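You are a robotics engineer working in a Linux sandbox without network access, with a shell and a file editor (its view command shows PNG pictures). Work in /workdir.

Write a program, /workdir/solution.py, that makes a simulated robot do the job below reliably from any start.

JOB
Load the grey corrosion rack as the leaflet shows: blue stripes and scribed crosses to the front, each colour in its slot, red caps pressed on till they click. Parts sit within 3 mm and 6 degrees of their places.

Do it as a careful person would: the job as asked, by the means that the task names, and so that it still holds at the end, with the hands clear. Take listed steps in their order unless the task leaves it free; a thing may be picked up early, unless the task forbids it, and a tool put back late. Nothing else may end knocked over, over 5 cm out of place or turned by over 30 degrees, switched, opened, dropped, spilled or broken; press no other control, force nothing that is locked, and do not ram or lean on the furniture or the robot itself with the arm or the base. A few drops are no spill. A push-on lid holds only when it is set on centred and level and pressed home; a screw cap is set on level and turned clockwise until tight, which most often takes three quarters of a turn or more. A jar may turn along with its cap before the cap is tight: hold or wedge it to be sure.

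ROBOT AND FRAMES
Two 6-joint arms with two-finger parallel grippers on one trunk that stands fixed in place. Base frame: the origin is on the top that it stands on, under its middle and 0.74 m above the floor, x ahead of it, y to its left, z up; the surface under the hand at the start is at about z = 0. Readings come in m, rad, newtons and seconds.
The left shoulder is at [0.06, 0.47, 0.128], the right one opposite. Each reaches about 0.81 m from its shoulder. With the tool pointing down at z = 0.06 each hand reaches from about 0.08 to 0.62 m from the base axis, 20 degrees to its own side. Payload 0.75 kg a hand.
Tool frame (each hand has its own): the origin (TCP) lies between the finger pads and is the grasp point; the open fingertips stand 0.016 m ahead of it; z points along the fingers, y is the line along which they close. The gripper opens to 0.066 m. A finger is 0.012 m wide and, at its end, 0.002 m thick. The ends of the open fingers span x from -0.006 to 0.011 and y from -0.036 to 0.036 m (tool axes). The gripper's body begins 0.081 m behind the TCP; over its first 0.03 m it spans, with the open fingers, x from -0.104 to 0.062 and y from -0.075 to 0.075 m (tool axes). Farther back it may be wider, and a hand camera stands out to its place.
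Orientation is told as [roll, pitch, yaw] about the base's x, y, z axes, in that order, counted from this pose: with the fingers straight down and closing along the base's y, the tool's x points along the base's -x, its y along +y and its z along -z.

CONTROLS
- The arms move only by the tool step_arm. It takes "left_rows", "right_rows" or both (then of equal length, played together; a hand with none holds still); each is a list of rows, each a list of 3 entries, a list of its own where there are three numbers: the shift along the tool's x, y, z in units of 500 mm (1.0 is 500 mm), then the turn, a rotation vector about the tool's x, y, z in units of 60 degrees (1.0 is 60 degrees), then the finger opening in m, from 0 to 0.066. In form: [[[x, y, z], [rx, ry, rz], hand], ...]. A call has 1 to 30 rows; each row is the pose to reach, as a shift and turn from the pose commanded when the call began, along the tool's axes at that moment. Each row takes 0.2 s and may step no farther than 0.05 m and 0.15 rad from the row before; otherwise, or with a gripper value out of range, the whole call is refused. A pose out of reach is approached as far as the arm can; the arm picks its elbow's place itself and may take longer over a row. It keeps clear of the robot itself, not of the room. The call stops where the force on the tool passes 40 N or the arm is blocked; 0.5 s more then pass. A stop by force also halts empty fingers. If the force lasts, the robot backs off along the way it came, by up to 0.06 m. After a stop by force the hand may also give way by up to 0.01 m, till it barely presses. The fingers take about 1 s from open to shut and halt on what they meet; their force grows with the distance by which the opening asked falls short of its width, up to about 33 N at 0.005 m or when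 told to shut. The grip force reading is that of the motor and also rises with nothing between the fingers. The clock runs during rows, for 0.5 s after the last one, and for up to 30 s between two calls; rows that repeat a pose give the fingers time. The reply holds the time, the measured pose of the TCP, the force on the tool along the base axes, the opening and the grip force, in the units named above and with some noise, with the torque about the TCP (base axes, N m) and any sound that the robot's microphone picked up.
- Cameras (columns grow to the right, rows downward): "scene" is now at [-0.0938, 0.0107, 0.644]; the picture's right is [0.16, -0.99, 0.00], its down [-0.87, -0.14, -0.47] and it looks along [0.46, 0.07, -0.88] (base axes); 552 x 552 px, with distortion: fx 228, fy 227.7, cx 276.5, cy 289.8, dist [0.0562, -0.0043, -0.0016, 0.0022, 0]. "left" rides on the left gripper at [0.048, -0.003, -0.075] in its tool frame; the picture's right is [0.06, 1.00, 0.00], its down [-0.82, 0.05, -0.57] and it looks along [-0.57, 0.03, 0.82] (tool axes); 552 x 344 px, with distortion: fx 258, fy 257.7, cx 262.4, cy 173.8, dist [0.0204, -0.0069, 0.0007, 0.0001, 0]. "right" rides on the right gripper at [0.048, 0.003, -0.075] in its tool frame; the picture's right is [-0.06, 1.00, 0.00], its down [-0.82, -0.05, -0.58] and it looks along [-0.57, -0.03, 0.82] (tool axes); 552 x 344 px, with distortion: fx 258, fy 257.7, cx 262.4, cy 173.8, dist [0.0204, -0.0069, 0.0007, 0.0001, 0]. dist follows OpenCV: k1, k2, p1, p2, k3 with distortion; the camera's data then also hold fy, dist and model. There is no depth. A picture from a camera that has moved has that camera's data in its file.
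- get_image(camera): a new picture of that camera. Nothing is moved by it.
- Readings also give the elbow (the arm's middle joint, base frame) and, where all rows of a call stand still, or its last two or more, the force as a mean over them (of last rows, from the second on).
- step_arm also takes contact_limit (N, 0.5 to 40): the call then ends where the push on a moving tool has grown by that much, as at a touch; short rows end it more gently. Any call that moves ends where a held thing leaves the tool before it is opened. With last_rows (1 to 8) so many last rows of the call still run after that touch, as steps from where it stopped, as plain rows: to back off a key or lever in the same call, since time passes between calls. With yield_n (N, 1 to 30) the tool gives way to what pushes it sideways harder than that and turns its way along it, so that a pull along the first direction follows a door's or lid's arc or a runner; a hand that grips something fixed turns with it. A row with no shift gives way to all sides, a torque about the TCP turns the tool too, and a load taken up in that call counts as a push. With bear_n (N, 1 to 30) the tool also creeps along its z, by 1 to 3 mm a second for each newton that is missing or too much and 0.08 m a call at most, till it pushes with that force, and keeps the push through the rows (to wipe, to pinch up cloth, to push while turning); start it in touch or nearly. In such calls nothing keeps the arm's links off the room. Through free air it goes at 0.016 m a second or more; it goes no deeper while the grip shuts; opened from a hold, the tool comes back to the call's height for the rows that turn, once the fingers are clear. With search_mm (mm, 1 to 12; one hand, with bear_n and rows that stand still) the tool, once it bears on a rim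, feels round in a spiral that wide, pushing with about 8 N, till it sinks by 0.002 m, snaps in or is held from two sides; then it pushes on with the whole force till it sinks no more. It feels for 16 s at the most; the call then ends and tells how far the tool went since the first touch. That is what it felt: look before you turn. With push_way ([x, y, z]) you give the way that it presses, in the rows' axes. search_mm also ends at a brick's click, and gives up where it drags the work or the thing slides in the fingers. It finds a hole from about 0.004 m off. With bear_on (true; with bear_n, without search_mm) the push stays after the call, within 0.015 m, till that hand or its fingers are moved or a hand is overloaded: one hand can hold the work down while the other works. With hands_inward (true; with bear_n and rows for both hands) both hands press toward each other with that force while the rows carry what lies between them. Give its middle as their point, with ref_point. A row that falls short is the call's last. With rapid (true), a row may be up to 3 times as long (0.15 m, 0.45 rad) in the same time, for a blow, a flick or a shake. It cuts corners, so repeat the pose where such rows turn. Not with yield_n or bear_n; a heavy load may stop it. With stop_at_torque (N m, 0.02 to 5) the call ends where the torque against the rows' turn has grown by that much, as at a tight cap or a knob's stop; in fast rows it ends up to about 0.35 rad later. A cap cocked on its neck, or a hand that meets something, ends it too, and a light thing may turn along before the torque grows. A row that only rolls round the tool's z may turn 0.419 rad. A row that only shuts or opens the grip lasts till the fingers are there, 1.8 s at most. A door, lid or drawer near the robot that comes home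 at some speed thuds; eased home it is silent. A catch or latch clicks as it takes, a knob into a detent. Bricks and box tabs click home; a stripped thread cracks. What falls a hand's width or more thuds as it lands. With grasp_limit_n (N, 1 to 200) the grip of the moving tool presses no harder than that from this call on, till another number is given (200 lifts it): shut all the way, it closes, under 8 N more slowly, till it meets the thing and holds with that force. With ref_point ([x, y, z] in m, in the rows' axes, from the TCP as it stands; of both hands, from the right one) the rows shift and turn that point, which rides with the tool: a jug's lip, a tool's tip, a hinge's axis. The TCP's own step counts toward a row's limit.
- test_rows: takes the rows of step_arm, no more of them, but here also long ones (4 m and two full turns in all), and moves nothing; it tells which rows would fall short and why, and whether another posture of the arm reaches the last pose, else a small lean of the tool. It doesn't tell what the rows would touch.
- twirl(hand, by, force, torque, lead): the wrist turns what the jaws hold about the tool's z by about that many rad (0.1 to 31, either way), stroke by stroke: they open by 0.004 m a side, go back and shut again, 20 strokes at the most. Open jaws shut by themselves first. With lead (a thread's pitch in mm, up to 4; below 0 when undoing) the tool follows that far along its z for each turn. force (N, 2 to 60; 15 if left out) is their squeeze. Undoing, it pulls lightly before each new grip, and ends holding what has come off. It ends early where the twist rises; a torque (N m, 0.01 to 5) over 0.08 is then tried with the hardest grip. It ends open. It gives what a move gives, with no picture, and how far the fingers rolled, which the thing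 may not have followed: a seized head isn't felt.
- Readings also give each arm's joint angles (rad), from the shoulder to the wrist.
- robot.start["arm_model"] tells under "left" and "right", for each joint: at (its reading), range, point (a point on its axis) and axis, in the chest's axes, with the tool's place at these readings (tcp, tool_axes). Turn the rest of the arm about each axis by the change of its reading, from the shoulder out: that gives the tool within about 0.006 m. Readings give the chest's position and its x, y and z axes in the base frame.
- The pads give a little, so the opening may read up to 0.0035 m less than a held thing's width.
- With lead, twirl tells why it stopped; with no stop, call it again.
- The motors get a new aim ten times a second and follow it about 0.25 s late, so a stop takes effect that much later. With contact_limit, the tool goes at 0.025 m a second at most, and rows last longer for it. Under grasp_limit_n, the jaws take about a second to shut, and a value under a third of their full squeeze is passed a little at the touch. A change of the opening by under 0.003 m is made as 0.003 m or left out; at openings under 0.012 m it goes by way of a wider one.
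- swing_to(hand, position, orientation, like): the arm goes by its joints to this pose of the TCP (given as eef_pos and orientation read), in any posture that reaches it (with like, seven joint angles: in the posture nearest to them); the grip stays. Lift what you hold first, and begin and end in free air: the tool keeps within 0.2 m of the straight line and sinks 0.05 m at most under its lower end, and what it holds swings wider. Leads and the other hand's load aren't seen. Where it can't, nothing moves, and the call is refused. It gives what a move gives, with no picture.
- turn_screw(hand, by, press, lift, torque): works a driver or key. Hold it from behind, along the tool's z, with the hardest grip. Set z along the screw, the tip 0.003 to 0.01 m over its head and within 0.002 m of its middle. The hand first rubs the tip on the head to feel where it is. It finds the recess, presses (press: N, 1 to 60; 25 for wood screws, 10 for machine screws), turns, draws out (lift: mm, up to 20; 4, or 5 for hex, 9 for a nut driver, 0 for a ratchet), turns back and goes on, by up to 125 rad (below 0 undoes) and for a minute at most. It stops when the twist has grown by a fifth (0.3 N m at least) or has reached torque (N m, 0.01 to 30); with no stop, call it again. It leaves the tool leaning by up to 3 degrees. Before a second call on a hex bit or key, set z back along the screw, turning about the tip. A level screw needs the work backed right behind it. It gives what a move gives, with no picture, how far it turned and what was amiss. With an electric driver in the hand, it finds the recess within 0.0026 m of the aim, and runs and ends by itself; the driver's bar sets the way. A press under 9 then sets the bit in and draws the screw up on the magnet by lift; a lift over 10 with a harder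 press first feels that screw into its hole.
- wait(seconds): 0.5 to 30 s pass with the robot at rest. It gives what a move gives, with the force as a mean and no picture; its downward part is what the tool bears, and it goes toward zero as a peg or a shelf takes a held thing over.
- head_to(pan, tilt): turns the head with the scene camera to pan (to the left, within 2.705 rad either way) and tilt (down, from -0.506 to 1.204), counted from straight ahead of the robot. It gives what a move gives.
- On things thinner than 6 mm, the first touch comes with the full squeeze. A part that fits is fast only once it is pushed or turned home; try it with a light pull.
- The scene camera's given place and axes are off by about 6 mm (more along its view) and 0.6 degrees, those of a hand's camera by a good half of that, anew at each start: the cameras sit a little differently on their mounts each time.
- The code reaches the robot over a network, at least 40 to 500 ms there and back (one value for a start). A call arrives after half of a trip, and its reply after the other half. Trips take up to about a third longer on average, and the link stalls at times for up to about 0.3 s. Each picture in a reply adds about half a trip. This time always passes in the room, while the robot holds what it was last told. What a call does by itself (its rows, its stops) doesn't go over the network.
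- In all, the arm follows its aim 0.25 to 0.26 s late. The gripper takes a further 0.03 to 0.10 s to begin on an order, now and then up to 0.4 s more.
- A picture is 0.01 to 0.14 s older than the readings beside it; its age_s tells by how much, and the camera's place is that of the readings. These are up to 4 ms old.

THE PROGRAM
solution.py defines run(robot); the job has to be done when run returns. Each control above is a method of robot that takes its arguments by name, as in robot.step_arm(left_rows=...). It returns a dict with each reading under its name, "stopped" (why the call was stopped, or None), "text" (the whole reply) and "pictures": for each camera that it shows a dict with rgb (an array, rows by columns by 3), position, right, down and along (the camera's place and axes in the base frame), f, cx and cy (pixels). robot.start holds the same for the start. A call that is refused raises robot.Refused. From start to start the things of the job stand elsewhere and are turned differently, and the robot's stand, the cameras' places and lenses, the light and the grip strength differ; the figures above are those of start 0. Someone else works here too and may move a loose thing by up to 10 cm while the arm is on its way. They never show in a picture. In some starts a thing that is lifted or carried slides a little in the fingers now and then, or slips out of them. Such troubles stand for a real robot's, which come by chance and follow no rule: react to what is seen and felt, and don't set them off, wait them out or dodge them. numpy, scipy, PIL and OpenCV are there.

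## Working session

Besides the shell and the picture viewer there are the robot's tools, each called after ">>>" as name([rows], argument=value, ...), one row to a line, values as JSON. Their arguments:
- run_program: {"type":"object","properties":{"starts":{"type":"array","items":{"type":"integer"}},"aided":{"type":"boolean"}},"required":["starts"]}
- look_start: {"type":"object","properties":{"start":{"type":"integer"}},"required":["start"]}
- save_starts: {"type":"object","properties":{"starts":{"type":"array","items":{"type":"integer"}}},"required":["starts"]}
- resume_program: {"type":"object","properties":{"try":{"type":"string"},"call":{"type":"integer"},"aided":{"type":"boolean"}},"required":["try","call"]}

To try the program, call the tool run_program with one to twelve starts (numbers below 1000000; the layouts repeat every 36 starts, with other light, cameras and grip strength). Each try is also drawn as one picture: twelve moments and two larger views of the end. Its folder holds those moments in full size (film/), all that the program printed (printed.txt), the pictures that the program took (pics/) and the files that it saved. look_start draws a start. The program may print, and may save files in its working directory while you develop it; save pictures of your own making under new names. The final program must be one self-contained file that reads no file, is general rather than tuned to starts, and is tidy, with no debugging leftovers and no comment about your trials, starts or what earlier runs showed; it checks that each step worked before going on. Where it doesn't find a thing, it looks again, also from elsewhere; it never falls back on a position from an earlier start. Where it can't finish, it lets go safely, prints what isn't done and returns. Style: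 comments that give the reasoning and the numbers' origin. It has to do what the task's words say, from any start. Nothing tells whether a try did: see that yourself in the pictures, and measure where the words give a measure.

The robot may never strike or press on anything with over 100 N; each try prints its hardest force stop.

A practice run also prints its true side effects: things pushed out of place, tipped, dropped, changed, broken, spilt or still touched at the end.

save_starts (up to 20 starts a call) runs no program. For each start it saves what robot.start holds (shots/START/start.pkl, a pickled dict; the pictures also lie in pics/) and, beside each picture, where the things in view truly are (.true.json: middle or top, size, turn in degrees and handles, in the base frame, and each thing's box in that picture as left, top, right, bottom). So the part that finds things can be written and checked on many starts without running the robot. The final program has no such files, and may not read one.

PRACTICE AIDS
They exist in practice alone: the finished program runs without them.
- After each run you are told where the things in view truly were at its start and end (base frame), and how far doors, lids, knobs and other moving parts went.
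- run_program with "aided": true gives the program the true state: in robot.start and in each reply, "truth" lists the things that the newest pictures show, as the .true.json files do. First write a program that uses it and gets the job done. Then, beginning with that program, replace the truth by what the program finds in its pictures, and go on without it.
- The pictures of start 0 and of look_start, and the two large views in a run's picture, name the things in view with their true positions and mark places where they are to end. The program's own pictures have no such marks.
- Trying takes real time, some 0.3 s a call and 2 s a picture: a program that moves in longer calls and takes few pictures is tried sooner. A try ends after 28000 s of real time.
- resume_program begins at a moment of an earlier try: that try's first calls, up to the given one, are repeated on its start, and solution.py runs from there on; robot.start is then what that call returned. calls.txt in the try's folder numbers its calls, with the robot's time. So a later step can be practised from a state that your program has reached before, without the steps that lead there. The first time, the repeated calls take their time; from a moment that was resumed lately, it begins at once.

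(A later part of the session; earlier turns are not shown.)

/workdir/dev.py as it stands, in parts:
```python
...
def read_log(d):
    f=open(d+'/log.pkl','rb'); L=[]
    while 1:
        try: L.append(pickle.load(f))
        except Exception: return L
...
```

```bash
cd /workdir && cat src/p2_arm.py
```

```text
from p1_geometry import *


# ----------------------------------------------------------------------------------------------
# Moving one arm precisely in spite of its soft joints
# ----------------------------------------------------------------------------------------------

# Each joint behaves like a spring with dry friction: it rests below its aim in proportion to the
# gravity torque, and trails it by a fixed band in the direction in which it last turned. The
# figures (rad per N m, rad) come from comparing aims with joint readings.
SAG = np.array([0, 2.25, 1.7, 0, 4, 0]) * 1e-3
BAND = np.array([2, 4, 6.5, 3, 3.5, 3]) * 1e-3
BAND_PER_TORQUE = np.array([0, 1.1, 0, 0, 0, 0]) * 1e-3
STIFFNESS = np.array([43, 265, 227, 10.45, 37.1, 10.4])       # N m per rad
WIDE_OPEN = 0.066


class Arm:
    def __init__(self, robot, hand):
        self.robot, self.hand = robot, hand
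        # Calibration: joint offsets, joint flex per N m, camera mount error, shift of the base.
        self.errors = np.zeros(21)
        self.held, self.grasp, self.load, self.clicked = None, None, 0.0, False
        self.stops = 0                      # how often it was stopped since it last took something
        self.trim = np.zeros((2, 6))        # what this arm's sag and bands differ by from the above
        self.mount = None                   # the camera's nominal pose in the tool frame
        self.tied = np.eye(4)               # error of the tool's pose when the held thing was measured
        self.read(robot.start)
        self.aim, self.opening, self.anchored = self.q.copy(), WIDE_OPEN, False

    def read(self, reply):
        """Take in the readings. The TCP's pose has more digits than the joints, so use both."""
        get = lambda name: np.array(reply[f"{self.hand}_{name}"], float)
        q = get("joint angles")[[0, 1, 3, 4, 5, 6]] * JOINT_SIGN[self.hand]
        R = Rotation.from_euler("xyz", get("orientation")).as_matrix() @ FINGERS_DOWN
        T = forward(self.hand, q)
        weight = 1 / np.repeat([1e-4, 4e-4], 3)
        miss = np.r_[get("eef_pos") - T[:3, 3], vector_of(R @ T[:3, :3].T)] * weight
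        J = jacobian(self.hand, q) * weight[:, None]
        self.q = q + np.linalg.solve(J.T @ J + np.eye(6) / 5e-4 ** 2, J.T @ miss)
        self.T, self.gap, self.reply = self.true_pose(self.q), float(get("opening")), reply
        self.clicked |= any(word in str(reply.get("heard")) for word in ("snap", "click"))

    def true_pose(self, q, errors=None):
        """Where the TCP truly is at these joint readings."""
        e = self.errors if errors is None else errors
        flex = e[6:12] * gravity_torque(self.hand, q, self.load)
        return shifted(forward(self.hand, q + e[:6] + flex), e[18:21])

    def camera_pose(self, q, errors=None):
        e = self.errors if errors is None else errors
        return nudged(self.true_pose(q, e) @ self.mount, e[12:18])

    def solutions(self, T, margin=0.08):
        """Joint readings at which the TCP truly is at T."""
        e = self.errors
        found = [q - e[:6] for q in postures(self.hand, shifted(T, -e[18:21]))]
        return [q - e[6:12] * gravity_torque(self.hand, q, self.load) for q in found
                if np.all(q > JOINT_LOW + margin) and np.all(q < JOINT_HIGH - margin)]

    def solve(self, T, near):
        found = [q for q in self.solutions(T, 0.02) if np.abs(q - near).max() < 1.0]
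        if not found:
            raise Trouble(f"the {self.hand} arm cannot reach that far")
        return min(found, key=lambda q: np.abs(q - near).sum())

    def lag(self, q):
        """Where the joints rest relative to their aim, and the friction band round that."""
        torque = gravity_torque(self.hand, q)
        extra = (gravity_torque(self.hand, q, self.load) - torque) / STIFFNESS
        return self.trim + [SAG * torque + extra, BAND + BAND_PER_TORQUE * np.abs(torque)]

    def command(self, control, aim, **arguments):
        try:
            reply = control(**arguments)
        except self.robot.Refused as refusal:
            raise Trouble(f"a move of the {self.hand} arm was refused: {refusal}") from None
        self.read(reply)
        why = reply["stopped"] or "out of reach" in reply["text"] and "a row was out of its reach"
        self.aim, self.anchored = aim, not why
        if why:
            self.aim, self.stops = self.q - self.lag(self.q)[0], self.stops + 1
            raise Trouble(f"the {self.hand} arm was stopped: {why}")

    def send(self, aims, opening=None, **options):
        """Take the motors through the given aims. A row may go 0.05 m and 0.15 rad."""
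        def rows_between(a, b):
            if not exceeds(difference(forward(self.hand, a), forward(self.hand, b)), 48, 8.3):
                return [b]
            return rows_between(a, (a + b) / 2) + rows_between((a + b) / 2, b)

        aims = [q for pair in zip([self.aim] + aims, aims) for q in rows_between(*pair)]
        self.opening = self.opening if opening is None else opening
        for k in range(0, len(aims), 30):
            start, part = forward(self.hand, self.aim), aims[k:k + 30]
            steps = [difference(start, forward(self.hand, q)) for q in part]
            rows = [[list(x[:3] / 0.5), list(x[3:] / (60 * DEG)), float(self.opening)] for x in steps]
            self.command(self.robot.step_arm, part[-1], **{self.hand + "_rows": rows}, **options)

    def follow(self, path, rest=True, learn=False):
        """Lead each joint along the path by its friction band. To rest, the aims then go back to
        the middle of the bands, where the joints do not creep on. What a move through free air
        misses by can serve to trim sag and bands."""
        before, lead, aims = self.q, np.zeros(6), []
        for q in path:
            sag, band = self.lag(q)
            lead, before = np.clip(lead + (q - before) / 0.0015, -1, 1), q
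            aims.append(q - sag + band * lead)
        self.send(aims + [aims[-1], aims[-1], path[-1] - sag] * rest)
        if learn:
            miss = np.clip(self.q - path[-1], -0.006, 0.006)
            self.trim = np.clip(self.trim + 0.2 * miss * [np.abs(lead), -lead], [-1.5 * BAND, -0.5 * BAND], 1.5 * BAND)

    def line(self, T, step=0.012, point=(0, 0, 0), **options):
        """Straight to T, in steps of at most `step` a row that shorten towards the end.
        Shoulder and elbow jump rather than turn by less than 3 or 4 mrad; so they then stay as
        they are, and the wrist brings `point` (tool axes) over its place instead."""
        x = difference(self.T, T)
        rows = int(max(np.linalg.norm(x[:3]) / step, np.linalg.norm(x[3:]) / 0.08) * 1.4) + 1
        path = [self.q]
        for s in np.arange(1, rows + 1) / rows:
            path.append(self.solve(nudged(self.T, x * (1 - (1 - s) ** 1.4)), path[-1]))
        path = np.array(path[1:])
        still = np.abs(path - self.q).max(0) < (0, 0.003, 0.004, 0, 0, 0)
        if still.any():
            J = jacobian(self.hand, self.q)
            J[:3] += np.cross(J[3:].T, self.T[:3, :3] @ point).T
            J /= np.array([0.3 * MM, 0.3 * MM, 2 * MM, 0.01, 0.01, 0.01])[:, None]
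            left_out = (path - self.q)[:, still]
            path[:, ~still] += np.linalg.lstsq(J[:, ~still], J[:, still] @ left_out.T, rcond=0.01)[0].T
            path[:, still] -= left_out
        self.follow(path, **options)

    def settle(self, T, points, tolerance, slack):
        """Go to T, and again till these points (tool axes) are over their places. A height that
        is within the slack is kept, so that the coarse shoulder need not move once more.
        Returns False if the hand has come down on something; in free air it ends 5 mm high at most."""
        rise = 0.0
        for attempt in range(5):
            self.line(shifted(T, UP * rise), point=np.mean(points, 0), learn=True)
            miss = apply(self.T, points) - apply(T, points)
            if miss[:, 2].mean() > 8 * MM:
                return False
            level = abs(miss[:, 2].mean()) < slack
            if level and np.hypot(*miss.T[:2]).max() < tolerance * (1 + attempt / 4):
                break
            rise = miss[:, 2].mean() * level
        return True

    def glide(self, corners):
        """Through free air, straight in joint space from each of the postures to the next."""
        path = [self.q]
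        for a, b in zip([self.q] + corners, corners):
            poses = [forward(self.hand, q) for q in np.linspace(a, b, 6)]
            steps = np.array([difference(*pair) for pair in zip(poses, poses[1:])]).reshape(-1, 2, 3)
            # The lead over friction takes up some of the way that a row may go.
            rows = int(5 * (np.linalg.norm(steps, axis=2) / (0.038, 0.125)).max()) + 1
            shares = (np.arange(rows + 1) + 0.5) / rows if rows > 2 else np.arange(1, rows + 1) / rows
            path += [a + (b - a) * share for share in shares.clip(0, 1)]
        self.follow(path[1:], rest=False)
        if np.linalg.norm(self.T[:3, 3] - self.true_pose(path[-1])[:3, 3]) > 0.008:
            self.anchor(self.solve(self.true_pose(path[-1]), self.q))

    def anchor(self, q):
        """Rows count from the pose last commanded, which is unknown at the start and after a stop.
        A swing to a posture close by makes it known."""
        aim = q - self.lag(q)[0]
        T = forward(self.hand, aim)
        self.command(self.robot.swing_to, aim, hand=self.hand, position=list(T[:3, 3]),
                     orientation=list(Rotation.from_matrix(T[:3, :3] @ FINGERS_DOWN).as_euler("xyz")),
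                     like=list(np.insert(aim * JOINT_SIGN[self.hand], 2, 0.0)))

    def fingers(self, opening, **options):
        self.send([self.aim] * 2, opening, **options)

    def grips(self, width):
        """The pads give, so the opening reads about 1 mm less than the width of what they hold."""
        return abs(self.gap + 0.7 * MM - width) < 2.5 * MM and self.gap > 0.5 * MM

    def relax(self):
        """Aim at where the arm is, so that it neither presses nor springs when it lets go."""
        self.send([self.q - self.lag(self.q)[0]])
```

```bash
cd /workdir && ls runs | tail -12; cat ovw.sh; cat tr.sh; cat bs.py; ls runs/028_start29 runs/028_start29/ov | head -40
```

```text
025_start20
025_start21
026_start19
027_start19
028_start22
028_start23
028_start24
028_start25
028_start26
028_start27
028_start28
028_start29
#!/bin/bash
# ovw.sh RUN from to [width]
grep "INJECT\|MOVE\|PRINT\|!!\|make_out\|shove\|PRESS" runs/$1/trace.txt | awk -v a=$2 -v b=$3 '$1>=a && $1<=b' | sed -E 's/ +/ /g; s/ q [\[0].*//; s/PRINT Trying again, as/>>/; s/\. / /g; s/\.\]/]/g; s/\[ /[/g' | cut -c1-${4:-130}
#!/bin/bash
# tr.sh run from to [grep -v pattern]
awk -v a=$2 -v b=$3 '$1+0>=a && $1+0<=b && $1 ~ /^[0-9]+$/' runs/$1/trace.txt | grep -v "${4:-XXXX}" | sed -E 's/ +/ /g; s/ cpu [0-9.]+//; s/\[ /[/g' | cut -c1-${5:-170}
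import glob,re,sys
for f in sorted(glob.glob('runs/02[3458]*/trace.txt')):
    L=[l for l in open(f) if not re.search(r' fit |get_image|wait',l)]; on=False; out=[]; seq=[]
    for l in L:
        if 'MOVE' in l:
            on=' bar ' in l and 'depth 29' in l; seq=[]; n=0
            if on: sl=re.search(r'slant (\d+) cam (\w+)',l); out.append(f'\n{f[5:-10]}:{l.split()[0]} {l.split()[3][0]} s{sl[1]}{sl[2][0]}')
        if not on: continue
        m=re.search(r'line \[ *(\S+) +(\S+) +(\S+) *\] (\d+)mrad',l)
        if m: seq.append(f'{float(m[3]):.0f}/{m[4]}')
        if 'measure_held' in l:
            n+=1
            if 1<n<4: out.append(f'({len(seq)}) '+' '.join(seq[-3:])+' |')
            seq=[]
        if 'verify' in l: out.append(f'n={n}'); on=False
    print(*out,end='')
runs/028_start29:
calls.txt
ck0077.pkl
ck0104.pkl
ck0130.pkl
ck0156.pkl
ck0171.pkl
ck0200.pkl
ck0214.pkl
ck0243.pkl
ck0271.pkl
ck0297.pkl
ck0325.pkl
ck0372.pkl
ck0373.pkl
ck0375.pkl
ck0379.pkl
ck0399.pkl
ck0467.pkl
ck0468.pkl
ck0529.pkl
ck0530.pkl
ck0584.pkl
ck0585.pkl
ck0646.pkl
ck0647.pkl
ck0701.pkl
ck0702.pkl
ck0763.pkl
ck0764.pkl
ck0818.pkl
ck0819.pkl
ck0880.pkl
ck0892.pkl
core_used.py
film
film.png
log.pkl
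ov
pics
```

```bash
cd /workdir && cat src/p3_things.py
```

```text
from p2_arm import *


# ----------------------------------------------------------------------------------------------
# Models of the things. All sizes were measured in close-up pictures and are written in mm.
# A thing's frame: z up from its foot, x to its rear, y to its left.
# ----------------------------------------------------------------------------------------------

class Shape:
    """Boxes and upright cones, with points sampled along the edges that show in a picture."""

    def __init__(self, step=3):
        self.step = step
        self.points, self.tangents = np.zeros((0, 3)), np.zeros((0, 3))
        self.boxes, self.cones = [], []

    def _add(self, points, tangents):
        self.points = np.vstack([self.points, points * MM])
        self.tangents = np.vstack([self.tangents, tangents])
        return self

    def line(self, a, b):
        a, b = np.array(a, float), np.array(b, float)
        n = max(1, round(np.linalg.norm(b - a) / self.step))
        return self._add(a + (np.arange(n)[:, None] + 0.5) / n * (b - a), [unit(b - a)] * n)

    def rectangle(self, x0, x1, y0, y1, z):
        corners = [(x0, y0, z), (x1, y0, z), (x1, y1, z), (x0, y1, z)]
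        for k in range(4):
            self.line(corners[k - 1], corners[k])
        return self

    def ring(self, x, y, z, r):
        a = np.linspace(0, 2 * np.pi, int(np.clip(2.5 * r, 10, 48)), endpoint=False)
        c, s = np.cos(a), np.sin(a)
        return self._add(np.c_[x + r * c, y + r * s, z + 0 * a], np.c_[-s, c, 0 * a])

    def box(self, x0, x1, y0, y1, z0, z1, edges=True):
        self.boxes.append(np.array([[x0, y0, z0], [x1, y1, z1]]) * MM)
        if edges:
            self.rectangle(x0, x1, y0, y1, z0).rectangle(x0, x1, y0, y1, z1)
            for x in (x0, x1):
                for y in (y0, y1):
                    self.line((x, y, z0), (x, y, z1))
        return self

    def cone(self, x, y, z0, r0, z1, r1=None):
        self.cones.append(np.array([x, y, z0, r0, z1, r0 if r1 is None else r1]) * MM)
        return self

    def socket(self, x, y, z0, z1, outer, inner):
        self.cone(x, y, z0, outer, z1).ring(x, y, z0, outer)
        return self.ring(x, y, z1, outer).ring(x, y, z1, inner)

    def finish(self):
        """Work out the corner points of each solid, and a ball round them all."""
        a = np.linspace(0, 2 * np.pi, 16, endpoint=False)
        self.hulls = [np.array(np.meshgrid(*box.T)).reshape(3, -1).T for box in self.boxes]
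        for x, y, z0, r0, z1, r1 in self.cones:
            self.hulls.append(np.vstack([np.c_[x + r * np.cos(a), y + r * np.sin(a), z + 0 * a]
                                         for r, z in ((r0, z0), (r1, z1))]))
        self.corners = np.vstack(self.hulls)
        self.middle = (self.corners.min(0) + self.corners.max(0)) / 2
        self.radius = np.linalg.norm(self.corners - self.middle, axis=1).max()
        return self

    def surface(self, step):
        """Points spread over the faces, at most `step` apart."""
        spread = lambda a, b: np.linspace(a, b, int(np.ceil(abs(b - a) / step)) + 1)
        found = []
        for low, high in self.boxes:
            grid = np.array(list(product(*map(spread, low, high))))
            found.append(grid[((grid == low) | (grid == high)).any(1)])
        for x, y, z0, r0, z1, r1 in self.cones:
            for z in spread(z0, z1):
                r = np.interp(z, (z0, z1), (r0, r1))
                a = spread(0, 2 * np.pi * r)[1:] / r
                found.append(np.c_[x + r * np.cos(a), y + r * np.sin(a), z + 0 * a])
        return np.vstack(found)

    def edges(self, eye):
        """The fixed edges and the cones' outlines as seen from eye."""
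        points, tangents = [self.points], [self.tangents]
        for x, y, z0, r0, z1, r1 in self.cones:
            way = eye[:2] - (x, y)
            cosine = (r0 + (r1 - r0) * (eye[2] - z0) / (z1 - z0)) / (np.hypot(*way) + 1e-9)
            n = round((z1 - z0) / (min(self.step, 3) * MM))
            if abs(cosine) < 1 and n > 0:
                for a in np.arctan2(way[1], way[0]) + np.arccos(cosine) * np.array([1, -1]):
                    low = np.array([x + r0 * np.cos(a), y + r0 * np.sin(a), z0])
                    high = np.array([x + r1 * np.cos(a), y + r1 * np.sin(a), z1])
                    points.append(low + (np.arange(n)[:, None] + 0.5) / n * (high - low))
                    tangents.append([unit(high - low)] * n)
        return np.vstack(points), np.vstack(tangents)

    def hides(self, points, eye, skin=0.3 * MM):
        """Which points lie behind a solid. The skin lets a solid's own edges show."""
        ray = eye - points
        ray[np.abs(ray) < 1e-9] = 1e-9
        hidden = np.zeros(len(points), bool)
        for low, high in self.boxes:
            a, b = (low + skin - points) / ray, (high - skin - points) / ray
            hidden |= np.minimum(a, b).max(1).clip(0) < np.maximum(a, b).min(1).clip(None, 1)
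        for x, y, z0, r0, z1, r1 in self.cones:
            a, b = (z0 + skin - points[:, 2]) / ray[:, 2], (z1 - skin - points[:, 2]) / ray[:, 2]
            t0, t1 = np.minimum(a, b).clip(0), np.maximum(a, b).clip(None, 1)
            slope, off = (r1 - r0) / (z1 - z0), points[:, :2] - (x, y)
            r, dr = r0 - skin + slope * (points[:, 2] - z0), slope * ray[:, 2]
            A, B = (ray[:, :2] ** 2).sum(1) - dr * dr, (off * ray[:, :2]).sum(1) - r * dr
            t = np.array([t0, t1, np.clip(-B / (A + 1e-15), t0, t1)])
            hidden |= (t0 < t1) & (((A * t + 2 * B) * t).min(0) + (off ** 2).sum(1) < r * r)
        return hidden

    def distance(self, points):
        """Distance of each point from the nearest solid, below 0 inside."""
        beyond = [np.maximum(low - points, points - high) for low, high in self.boxes]
        for x, y, z0, r0, z1, r1 in self.cones:
            z, slope = points[:, 2], (r1 - r0) / (z1 - z0)
            out = np.hypot(points[:, 0] - x, points[:, 1] - y) - r0 - slope * (z.clip(z0, z1) - z0)
            beyond.append(np.stack([out / np.hypot(1, slope), z0 - z, z - z1], 1))
        beyond = np.array(beyond)
        return (np.sqrt((beyond.clip(0) ** 2).sum(2)) + beyond.max(2).clip(None, 0)).min(0)


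RACK_TOP, TRAY_TOP = 23, 10
ROD_SEATS = [(70.2, 35), (70.2, -35)]
TUBE_SEATS = [(70.2, 112), (70.2, -112)]
REAR_BAR_X, FRONT_BAR_X, PEG_Y = -5.8, -71.8, 127
SLOT_Y = [90, 30, -30, -90]                                    # from the left, on bars and stand
TRAY_TUBES = [(82, 48), (82, -48)]
TRAY_FUNNELS = [(-4.3, 48), (-4.3, -48)]
TRAY_RODS = [(-79.6, -25), (-79.6, -74.5)]
STAND_ROWS = [32, -32]


def rack_shape():
    shape = Shape(5).box(-104.8, 104.8, -155, 155, 0, RACK_TOP - 1, edges=False)
    shape.rectangle(-104.8, 104.8, -155, 155, RACK_TOP - 0.8)       # middle of the 2 mm chamfer
    for x in (REAR_BAR_X, FRONT_BAR_X):
        for y in (PEG_Y, -PEG_Y):
            shape.cone(x, y, RACK_TOP, 4, 48.8).cone(x, y, 48.8, 4, 51.8, 2.7)
            shape.ring(x, y, RACK_TOP + 0.3, 4).ring(x, y, 51.8, 2.7)
    for x, y in ROD_SEATS:
        shape.socket(x, y, RACK_TOP + 0.3, 48.7, 11.35, 6.4)
    for x, y in TUBE_SEATS:
        shape.socket(x, y, RACK_TOP + 0.3, 50.8, 17.2, 12.4)
    return shape


def tray_shape():
    shape = Shape(5).box(-114, 114, -99, 99, 0, TRAY_TOP, edges=False)
    shape.rectangle(-114, 114, -99, 99, TRAY_TOP)
    for x, y in TRAY_TUBES:
        shape.socket(x, y, TRAY_TOP, 24.6, 18, 14)
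    for x, y in TRAY_RODS:
        shape.socket(x, y, TRAY_TOP, 27.4, 11.5, 8.2)
    for x, y in TRAY_FUNNELS:
        shape.socket(x, y, TRAY_TOP, 35, 10, 5.2)
    return shape


def stand_shape():
    shape = Shape(6).box(-50, 50, -124, 124, 0, 8)
    for x in STAND_ROWS:
        shape.box(x - 15.5, x + 15.5, -124, 124, 8, 30)
        for y in SLOT_Y:
            shape.rectangle(x - 2.5, x + 2.5, y - 26, y + 26, 30)
    return shape


def bar_shape():
    shape = Shape(4).box(-14.6, 15.4, -138, 138, 0, 22, edges=False)
    shape.rectangle(-14.6, 15.4, -138, 138, 22).ring(0, PEG_Y, 22, 4.5).ring(0, -PEG_Y, 22, 4.5)
    for y in SLOT_Y:
        shape.rectangle(-0.6, 5.0, y - 26, y + 26, 22)
    return shape


def panel_shape():
    """The cross on the front is 28 mm wide and 38 mm high; each of its lines has two edges."""
    shape = Shape().box(-1, 1, -25, 25, 0, 75)
    for way, edge in product((1, -1), (1.3, -1.3)):
        shape.line((-1, edge - 14 * way, 27.3), (-1, edge + 14 * way, 65.7))
    return shape


def rod_shape():
    shape = Shape().cone(0, 0, 0, 5, 1.2, 6).cone(0, 0, 1.2, 6, 81).cone(0, 0, 81, 4, 94)
    return shape.ring(0, 0, 0.6, 5.6).ring(0, 0, 80.5, 6).ring(0, 0, 81, 4).ring(0, 0, 93.6, 3.7)


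def cap_shape():
    """A groove runs round it below the dome."""
    shape = Shape(1).cone(0, 0, 0, 7.4, 16.5).cone(0, 0, 16.5, 7.4, 20, 4.8)
    return shape.ring(0, 0, 0, 7.4).ring(0, 0, 0, 4.6).ring(0, 0, 14.3, 7.4).ring(0, 0, 20, 4.8)


def tube_shape():
    shape = Shape().cone(0, 0, 0, 11, 1.2, 12).cone(0, 0, 1.2, 12, 100)
    return shape.ring(0, 0, 0.6, 11.6).ring(0, 0, 100, 12).ring(0, 0, 100, 9.6)


def funnel_shape():
    shape = Shape().cone(0, 0, 0, 4, 30).cone(0, 0, 30, 4, 62, 27).cone(0, 0, 62, 27, 72)
    return shape.ring(0, 0, 0, 4).ring(0, 0, 62, 27).ring(0, 0, 72, 27).ring(0, 0, 72, 25)


def leaflet_shape():
    return Shape(10).box(0, 8, -208, 208, 0, 315, edges=False).line((0, -208, 0), (0, 208, 0)) \
        .line((0, -208, 0), (0, -208, 315)).line((0, 208, 0), (0, 208, 315)) \
        .line((0, -208, 315), (0, 208, 315))


STANDING = np.eye(4)
NOWHERE = at(x=9.0)         # a thing that has gone astray is kept here, out of every way and view


def lying(tilt, height):
    """Resting pose of a thing that has fallen over towards +x; its foot is at that height."""
    return pose(rot_y(tilt * DEG), (0, 0, height * MM))


class Kind:
    def __init__(self, name, shape, colour, rests=(STANDING,), turned=False, swivel=180):
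        self.name, self.shape, self.colour = name, shape.finish(), colour
        self.rests = rests          # the poses in which it can rest on a flat top
        self.skin = shape.surface(max(shape.radius / 14, 7 * MM))
        self.turned = turned        # the same all round its z axis
        self.swivel = swivel        # how far it may be turned from facing the robot, degrees



RACK = Kind("rack", rack_shape(), "grey", swivel=45)
TRAY = Kind("tray", tray_shape(), "cream", swivel=80)
STAND = Kind("stand", stand_shape(), "wood or panel", swivel=80)
LEAFLET = Kind("leaflet", leaflet_shape(), "white", [lying(30, 7)], swivel=45)
BAR = Kind("bar", bar_shape(), "white")
ROD = Kind("rod", rod_shape(), None, [STANDING, lying(90, 6)], turned=True)
CAP = Kind("cap", cap_shape(), "red", [STANDING, lying(90, 7.4)], turned=True)
TUBE = Kind("tube", tube_shape(), None, [STANDING, lying(90, 12)], turned=True)
FUNNEL = Kind("funnel", funnel_shape(), "orange", [STANDING, lying(69.6, 3.75)], turned=True)
PANEL = Kind("panel", panel_shape(), "panel", [lying(90, 1), lying(-90, 1)])
VIVID = (CAP, FUNNEL, PANEL)        # kinds that have to show their colour to count as seen


class Thing:
    """A thing rests on the table, or moves with its carrier: another thing, or an arm."""

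    def __init__(self, kind, T, carrier=None, colour=None):
        self.kind, self.shape, self.colour = kind, kind.shape, colour or kind.colour
        self.carrier, self.local = carrier, T
        self.seat = None
        self.doubt = 0.0            # how far its place may be off
        self.askew = False          # in its seat, but not home
        self.clicked = False
        self.last_seen = None       # where it was before it went astray
        self.haunts = {}            # the seats that it has been in or on its way to, and its pose there
        self.failures = []          # arm, grasp and seat of each move of it that went wrong

    @property
    def T(self):
        return self.local if self.carrier is None else self.carrier.T @ self.local

    @T.setter
    def T(self, T):
        self.local = T if self.carrier is None else inv(self.carrier.T) @ T

    @property
    def middle(self):
        return apply(self.T, self.shape.middle)

    @property
    def astray(self):
        return self.middle[0] > NOWHERE[0, 3] / 2

    def put(self, T, carrier=None, seat=None):
        self.carrier, self.seat, self.askew = carrier, seat, False
        self.T = T
        if seat:
            self.haunts[seat] = self.local

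    def off_home(self, T):
        """Is T too far from the thing's pose in its seat? The job allows 3 mm and 6 degrees; the
        thing cannot truly lie deeper than its seat lets it."""
        shift = inv(self.T)[:3, :3] @ (apply(T, self.shape.middle) - self.middle)
        turn = angle(T[:3, 2], self.T[:3, 2]) if self.kind.turned else np.linalg.norm(difference(self.T, T)[3:])
        return exceeds(np.r_[shift[:2], max(shift[2], 0), turn], 2.9, 5.7)

    def __str__(self):
        return f"{self.colour} panel" if self.kind is PANEL else self.kind.name


# A pose of a thing relative to its carrier, how deep it is stuck in there, and a cost for using it.
Place = namedtuple("Place", "local depth cost", defaults=[0.0])


class Seat:
    """Where a thing of some kind belongs. It is let go at one of the entries and ends at `home`."""

    def __init__(self, kind, carrier, local, depth, colour=None, entries=None):
        self.kind, self.carrier, self.colour = kind, carrier, colour or kind.colour
        self.home = Place(local, depth * MM)
        self.entries = entries or [self.home]

    def pose(self, local=None):
        base = STANDING if self.carrier is None else self.carrier.T
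        return base @ (self.home.local if local is None else local)


def socket(kind, carrier, xy, floor, rim):
    return Seat(kind, carrier, at(xy[0] * MM, xy[1] * MM, floor * MM), rim - floor)


def cap_seat(rod):
    """The cap slides 12 mm down the rod's tip freely; the last millimetre is the click."""
    return Seat(CAP, rod, at(z=81 * MM), 13, entries=[Place(at(z=82 * MM), 12 * MM)])


def funnel_seat(tube):
    """The cone is as wide as the tube's bore 38.4 mm above the end of the spout. It is let go a
    little higher, as it would wedge if it were pressed in."""
    return Seat(FUNNEL, tube, at(z=61.6 * MM), 38.4, entries=[Place(at(z=62.2 * MM), 37.8 * MM)])


def slot(bar, y, colour):
    """A panel rests 17 mm deep in its slot and leans back by 21 degrees. One that leans less goes
    in only part of the way and slides home when it is let go; this gives the hand more room."""
    def leaning(lean, depth):
        return pose(rot_y(lean * DEG), (2.2 * MM, y * MM, 22 * MM)) @ at(z=-depth * MM)
    entries = [Place(leaning(lean, depth), depth * MM, cost)
               for lean, depth, cost in ((17, 15, 0), (9, 9, 0.7), (4.5, 6.7, 1.5), (0, 5.2, 2.8))]
    return Seat(PANEL, bar, leaning(21.3, 16.9), 16.9, colour, entries)


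# The robot's own parts, measured by looking at one hand with the other's camera.
# Cross-sections of a finger in the tool frame: z, x from, x to, inner and outer face (from the pad).
FINGER = np.array([(16, -1.5, 8.5, 0, 2), (0, -7, 13, 0, 8.5), (-20, -16, 16.5, 2.5, 20),
                   (-42, -26, 27, 4, 25), (-55, -25, 24, 4, 25), (-72, -18, 18, 4, 25)])
PAD_MIDDLE_X, FINGERTIP_Z = 3.5 * MM, 16 * MM


def finger_shape(side):
    shape, levels = Shape(), [16, 13, 9, 4, -2, -8, -14, -21, -28, -35, -56, -72]
    for high, low in zip(levels, levels[1:]):
        x0, x1, y0, y1 = (np.interp((high + low) / 2, FINGER[::-1, 0], c) for c in FINGER[::-1, 1:].T)
        shape.box(x0, x1, *sorted((side * y0, side * y1)), low, high, edges=False)
    return shape


def hand_shape():
    shape = Shape().cone(0, 0, -235, 40, -130)                  # wrist
    for box in ((-18, 18, -75, 75, -95, -72),                   # rail
                (-35, 20, -30, 30, -130, -95),                  # motor
                (-104, -35, -22, 22, -137, -97),                # unused camera on its bracket
                (20, 62, -22, 22, -92, -72)):                   # the hand's camera
        shape.box(*box, edges=False)
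    return shape


def mount_shape():
    """The arms' bases, with the room that the robot keeps round their plates, and the head's pole."""
    shape = Shape().cone(40, 0, 0, 60, 100).box(-150, 50, -30, 30, 100, 350, edges=False)
    for y in (470, -470):
        shape.cone(60, y, 0, 114, 25).cone(60, y, 25, 75, 165)
    return shape


FINGERS = {side: Kind("finger", finger_shape(side), "black") for side in (1, -1)}
HAND = Kind("hand", hand_shape(), "black")
FOREARM_LINK = Kind("forearm", Shape().cone(0, 0, -30, 35, 300), "black")
UPPER_LINK = Kind("upper arm", Shape().cone(30, 0, 0, 55, 300), "black")
MOUNTS = Kind("mounts", mount_shape(), "black")


def arm_parts(arm, q, gap):
    """The kind and pose of each part of the arm, from the fingers back."""
    T = arm.true_pose(q)
    points, turn = chain(arm.hand, q)[1], rot_z(q[0])
    return [(FINGERS[side], T @ at(y=side * gap / 2)) for side in FINGERS] + [
        (HAND, T), (FOREARM_LINK, pose(turn @ rot_y(q[1] + q[2]), points[2])),
        (UPPER_LINK, pose(turn @ rot_y(q[1]), points[0]))]


def body(arm, q=None):
    """The arm as a list of things, to stand in the other arm's way or view."""
    return [Thing(kind, T) for kind, T in arm_parts(arm, arm.q if q is None else q, arm.gap)]
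```

```bash
cd /workdir && ./tr.sh 028_start29 372 470 ' fit \|get_image\|wait' 170 | head -130; ls runs/028_start29/ov | tr '\n' ' ' | cut -c1-1500
```

```text
 372 602 measure_held -> False
 372 602 PRINT Trying again, as the bar has slid in the fingers.
 372 602 RECOVER
 373 604 fingers 0 -> 31.5
 373 604 choose 
 373 604 MOVE left bar [292. -96. 51.] -> [200. -80. 0.] cost 0.2 (g0.0 pick 0.0 put 0.2) slant 12 cam low open 49 depth 0 q 0 [-1.3 0.7 1.1 -0. 1.1 0.3]
 375 612 !! step_arm stopped in row 5 (left hand): the force on the tool passed its limit at 40 N (the readings are from after the stop); the commanded pose is now the me
 375 612 PRINT Trying again, as the left arm was stopped: stopped in row 5 (left hand): the force on the tool passed its limit at 40 N (the readings are from after the st
 375 612 RECOVER
 377 613 fingers 0 -> 31.5
 379 619 !! step_arm stopped in row 5 (left hand): the force on the tool passed its limit at 40 N (the readings are from after the stop); the commanded pose is now the me
 379 619 relocate -> the left arm was stopped: stopped in row 5 (left hand): the force on the tool passed its limit at 40 N (the readings are from after the stop); the co
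 379 619 PRINT Trying again, as the left arm was stopped: stopped in row 5 (left hand): the force on the tool passed its limit at 40 N (the readings are from after the st
 379 619 RECOVER
 381 621 fingers 49 -> 48.5
 384 628 recognise rack 0.91 [326.7 -70.8 0. ] [0. -0. 1.]
 384 628 recognise rack 0.91 [326.7 -70.8 0. ] [0. -0. 1.]
 387 635 inspect rack -> True
 387 635 try_guesses rack -> True
 387 635 track_down rack -> True
 387 635 recognise bar 1.40 [271.9 -62.8 23. ] [-0. 0. 1.]
 396 652 recognise bar 1.30 [270.7 -70. 23. ] [-0. 0. 1.]
 396 652 recognise bar 1.17 [686.5 761.7 -0. ] [0. -0. 1.]
 396 652 recognise bar 1.17 [686.2 764.5 -0. ] [0. 0. 1.]
 396 652 recognise bar 1.15 [269.5 -76.3 23.1] [0. -0. 1.]
 396 652 recognise bar 0.94 [363. 469.3 0. ] [-0. 0. 1.]
 396 652 recognise bar 1.47 [271. -63.5 23. ] [0. -0. 1.]
 396 652 make_out bar 0.83 [271. -61.8 34.8] [0.0, -0.0, 1.0] seat askew
 399 671 inspect bar -> True
 399 671 look_round bar -> 0.98
 399 671 track_down bar -> True
 399 671 relocate -> None
 399 671 choose 
 399 671 MOVE right bar [271. -61. 24.] -> [320. -70. 23.] cost 1.6 (g0.4 pick 0.1 put 1.1) slant 0 cam high open 49 depth 29 q [1.1 0.5 1.5 -0. 1.1 -0.5] [1. 0.5 1.4 0. 
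 401 678 fingers 66 -> 65.5
 402 680 fingers 49 -> 47.9
 405 684 look_again bar -> True
 406 686 line [0.3 2. 1.8] 15mrad gap 47.9 ~
 407 688 line [-0.8 2.8 2.4] 19mrad gap 47.9 
 408 689 line [-2.5 1.3 -0.2] 17mrad gap 47.9 
 409 691 line [-2.3 1.1 0.2] 15mrad gap 47.9 
 410 692 line [-2.3 1. 0.3] 15mrad gap 47.9 
 411 694 line [-2.3 0.9 0. ] 14mrad gap 47.9 
 412 695 fingers 0 -> 31.5
 413 697 line [-0.4 1.5 -1.2] 18mrad gap 31.5 ~
 417 700 measure_held -> False
 418 703 line [-2.6 2.3 -0.1] 17mrad gap 31.5 
 419 704 line [-0.7 2.5 0. ] 13mrad gap 31.5 
 420 706 line [-3.1 -0.1 -2.9] 14mrad gap 31.5 
 421 707 line [-1.5 2.5 0.5] 16mrad gap 31.5 
 422 708 line [-1.8 0.6 0.1] 13mrad gap 31.5 
 423 711 line [-1.1 2.9 8.1] 18mrad gap 31.5 
 424 713 line [-1.3 2.2 -0.8] 15mrad gap 31.5 
 427 714 measure_held -> False
 428 717 line [-1.4 -0.4 0.3] 17mrad gap 31.5 
 429 718 line [-0.6 1.3 0.2] 13mrad gap 31.5 
 430 720 line [-2.1 -0. 0. ] 14mrad gap 31.5 
 431 721 line [-1.6 2.2 0.3] 13mrad gap 31.5 
 432 722 line [-1.6 2.2 -0. ] 13mrad gap 31.5 
 433 725 line [-1.3 3.7 10.2] 23mrad gap 31.5 
 434 727 line [-1.9 0.8 -1.7] 16mrad gap 31.5 
 437 728 measure_held -> False
 438 731 line [-0.1 0.5 -1.3] 16mrad gap 31.5 
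 439 732 line [-1.1 1.4 0.1] 14mrad gap 31.5 
 440 733 line [-2. 0.9 -1.7] 12mrad gap 31.5 
 441 735 line [-2.5 1. -1.4] 14mrad gap 31.5 
 442 736 line [-2.5 1.8 0. ] 16mrad gap 31.5 
 443 739 line [-1.3 3.2 9.5] 20mrad gap 31.5 
 444 740 line [-1.8 1.3 -0. ] 16mrad gap 31.5 
 447 742 measure_held -> False
 448 744 line [-0. -0.3 -0.4] 15mrad gap 31.5 
 449 746 line [-1.6 1.1 0.2] 16mrad gap 31.5 
 450 747 line [-2. 0.9 0.1] 16mrad gap 31.5 
 451 748 line [-1.6 1.6 0.1] 13mrad gap 31.5 
 452 750 line [-2.8 1. 0.2] 15mrad gap 31.5 
 453 752 line [-1.3 3.7 9.4] 21mrad gap 31.5 
 454 754 line [-1.5 1.8 0.2] 14mrad gap 31.5 
 457 755 measure_held -> False
 458 758 line [-0.6 -0.4 -0.4] 15mrad gap 31.5 
 459 759 line [-1.2 1.7 0.3] 14mrad gap 31.5 
 460 760 line [-1.2 1.7 0.1] 14mrad gap 31.5 
 461 762 line [-1.2 1.7 0.1] 14mrad gap 31.5 
 462 763 line [-2.1 -0.2 0.1] 15mrad gap 31.5 
 463 766 line [-0.9 3.1 9.5] 20mrad gap 31.5 
 464 768 line [-0.5 2.5 0.7] 16mrad gap 31.5 
 467 769 measure_held -> False
 467 769 PRINT Trying again, as the bar has slid in the fingers.
 467 769 RECOVER
 468 771 fingers 0 -> 31.5
 468 771 choose 
 468 771 MOVE right bar [319. -66. 64.] -> [255. -61. 24.] cost 0.6 (g0.0 pick 0.0 put 0.6) slant 8 cam low open 49 depth 29 q 0 [1.1 0.4 1.7 0.1 1. -0.4]
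0007.jpg 0011.jpg 0015.jpg 0019.jpg 0023.jpg 0027.jpg 0031.jpg 0035.jpg 0040.jpg 0044.jpg 0049.jpg 0053.jpg 0057.jpg 0061.jpg 0065.jpg 0068.jpg 0071.jpg 0074.jpg 0077.jpg 0082.jpg 0090.jpg 0091.jpg 0097.jpg 0098.jpg 0103.jpg 0104.jpg 0108.jpg 0116.jpg 0117.jpg 0123.jpg 0124.jpg 0129.jpg 0130.jpg 0134.jpg 0141.jpg 0142.jpg 0149.jpg 0150.jpg 0155.jpg 0156.jpg 0159.jpg 0160.jpg 0176.jpg 0184.jpg 0185.jpg 0193.jpg 0194.jpg 0199.jpg 0200.jpg 0203.jpg 0204.jpg 0219.jpg 0227.jpg 0228.jpg 0236.jpg 0237.jpg 0242.jpg 0243.jpg 0248.jpg 0256.jpg 0257.jpg 0264.jpg 0265.jpg 0270.jpg 0271.jpg 0276.jpg 0284.jpg 0285.jpg 0290.jpg 0291.jpg 0296.jpg 0297.jpg 0302.jpg 0311.jpg 0312.jpg 0318.jpg 0319.jpg 0324.jpg 0325.jpg 0328.jpg 0331.jpg 0334.jpg 0337.jpg 0342.jpg 0350.jpg 0351.jpg 0360.jpg 0361.jpg 0371.jpg 0372.jpg 0384.jpg 0387.jpg 0390.jpg 0393.jpg 0396.jpg 0399.jpg 0405.jpg 0416.jpg 0417.jpg 0426.jpg 0427.jpg 0436.jpg 0437.jpg 0446.jpg 0447.jpg 0456.jpg 0457.jpg 0466.jpg 0467.jpg 0471.jpg 0472.jpg 0481.jpg 0482.jpg 0491.jpg 0492.jpg 0501.jpg 0502.jpg 0511.jpg 0512.jpg 0521.jpg 0522.jpg 0533.jpg 0534.jpg 0543.jpg 0544.jpg 0553.jpg 0554.jpg 0563.jpg 0564.jpg 0573.jpg 0574.jpg 0583.jpg 0584.jpg 0588.jpg 0589.jpg 0598.jpg 0599.jpg 0608.jpg 0609.jpg 0618.jpg 0619.jpg 0628.jpg 0629.jpg 0638.jpg 0639.jpg 0650.jpg 0651.jpg 0660.jpg 0661.jpg 0670.jpg 0671.jpg 0680.jpg 0681.jpg 0690.jpg 0691.jpg 0700.jpg 0701.jpg 0705.jpg 0706.jpg 0715.jpg 0716.jpg 0725.jpg 0726.jpg 0735.jpg 0736.jpg 0745.jpg 0746.j
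```

```bash
cd /workdir && python - <<'E'
import dev, numpy as np
L=dev.read_log('runs/028_start29')
for k in range(372,384):
    n,a,r=L[k]
    print(k,n,{x:(y if not isinstance(y,list) or len(str(y))<60 else '..') for x,y in a.items()}, np.round(r.get('right_eef_pos',[0]),4), np.round(r.get('right_orientation',[0]),4), r.get('stopped'))
E
```

```text
372 get_image {'camera': 'right'} [0] [0] None
373 step_arm {'left_rows': '..'} [ 0.2 -0.1  0.2] [-0.  -0.7 -0. ] None
374 step_arm {'right_rows': '..'} [ 0.1 -0.2  0.2] [ 0.  -0.7  0.7] None
375 step_arm {'left_rows': '..'} [ 0.1 -0.2  0.2] [ 0.  -0.7  0.7] stopped in row 5 (left hand): the force on the tool passed its limit at 40 N (the readings are from after the stop); the commanded pose is now the measured one
376 swing_to {'hand': 'left', 'position': '..', 'orientation': '..', 'like': '..'} [ 0.1 -0.2  0.2] [ 0.  -0.7  0.7] None
377 step_arm {'left_rows': '..'} [ 0.1 -0.2  0.2] [ 0.  -0.7  0.7] None
378 step_arm {'right_rows': '..'} [ 0.3 -0.5  0.3] [ 0. -0.  0.] None
379 step_arm {'left_rows': '..'} [ 0.3 -0.5  0.3] [ 0. -0.  0.] stopped in row 5 (left hand): the force on the tool passed its limit at 40 N (the readings are from after the stop); the commanded pose is now the measured one
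380 swing_to {'hand': 'left', 'position': '..', 'orientation': '..', 'like': '..'} [ 0.3 -0.5  0.3] [ 0. -0.  0.] None
381 step_arm {'left_rows': '..'} [ 0.3 -0.5  0.3] [ 0. -0.  0.] None
382 step_arm {'left_rows': '..'} [ 0.3 -0.5  0.3] [ 0. -0.  0.] None
383 wait {'seconds': 0.5} [ 0.3 -0.5  0.3] [ 0. -0.  0.] None
```

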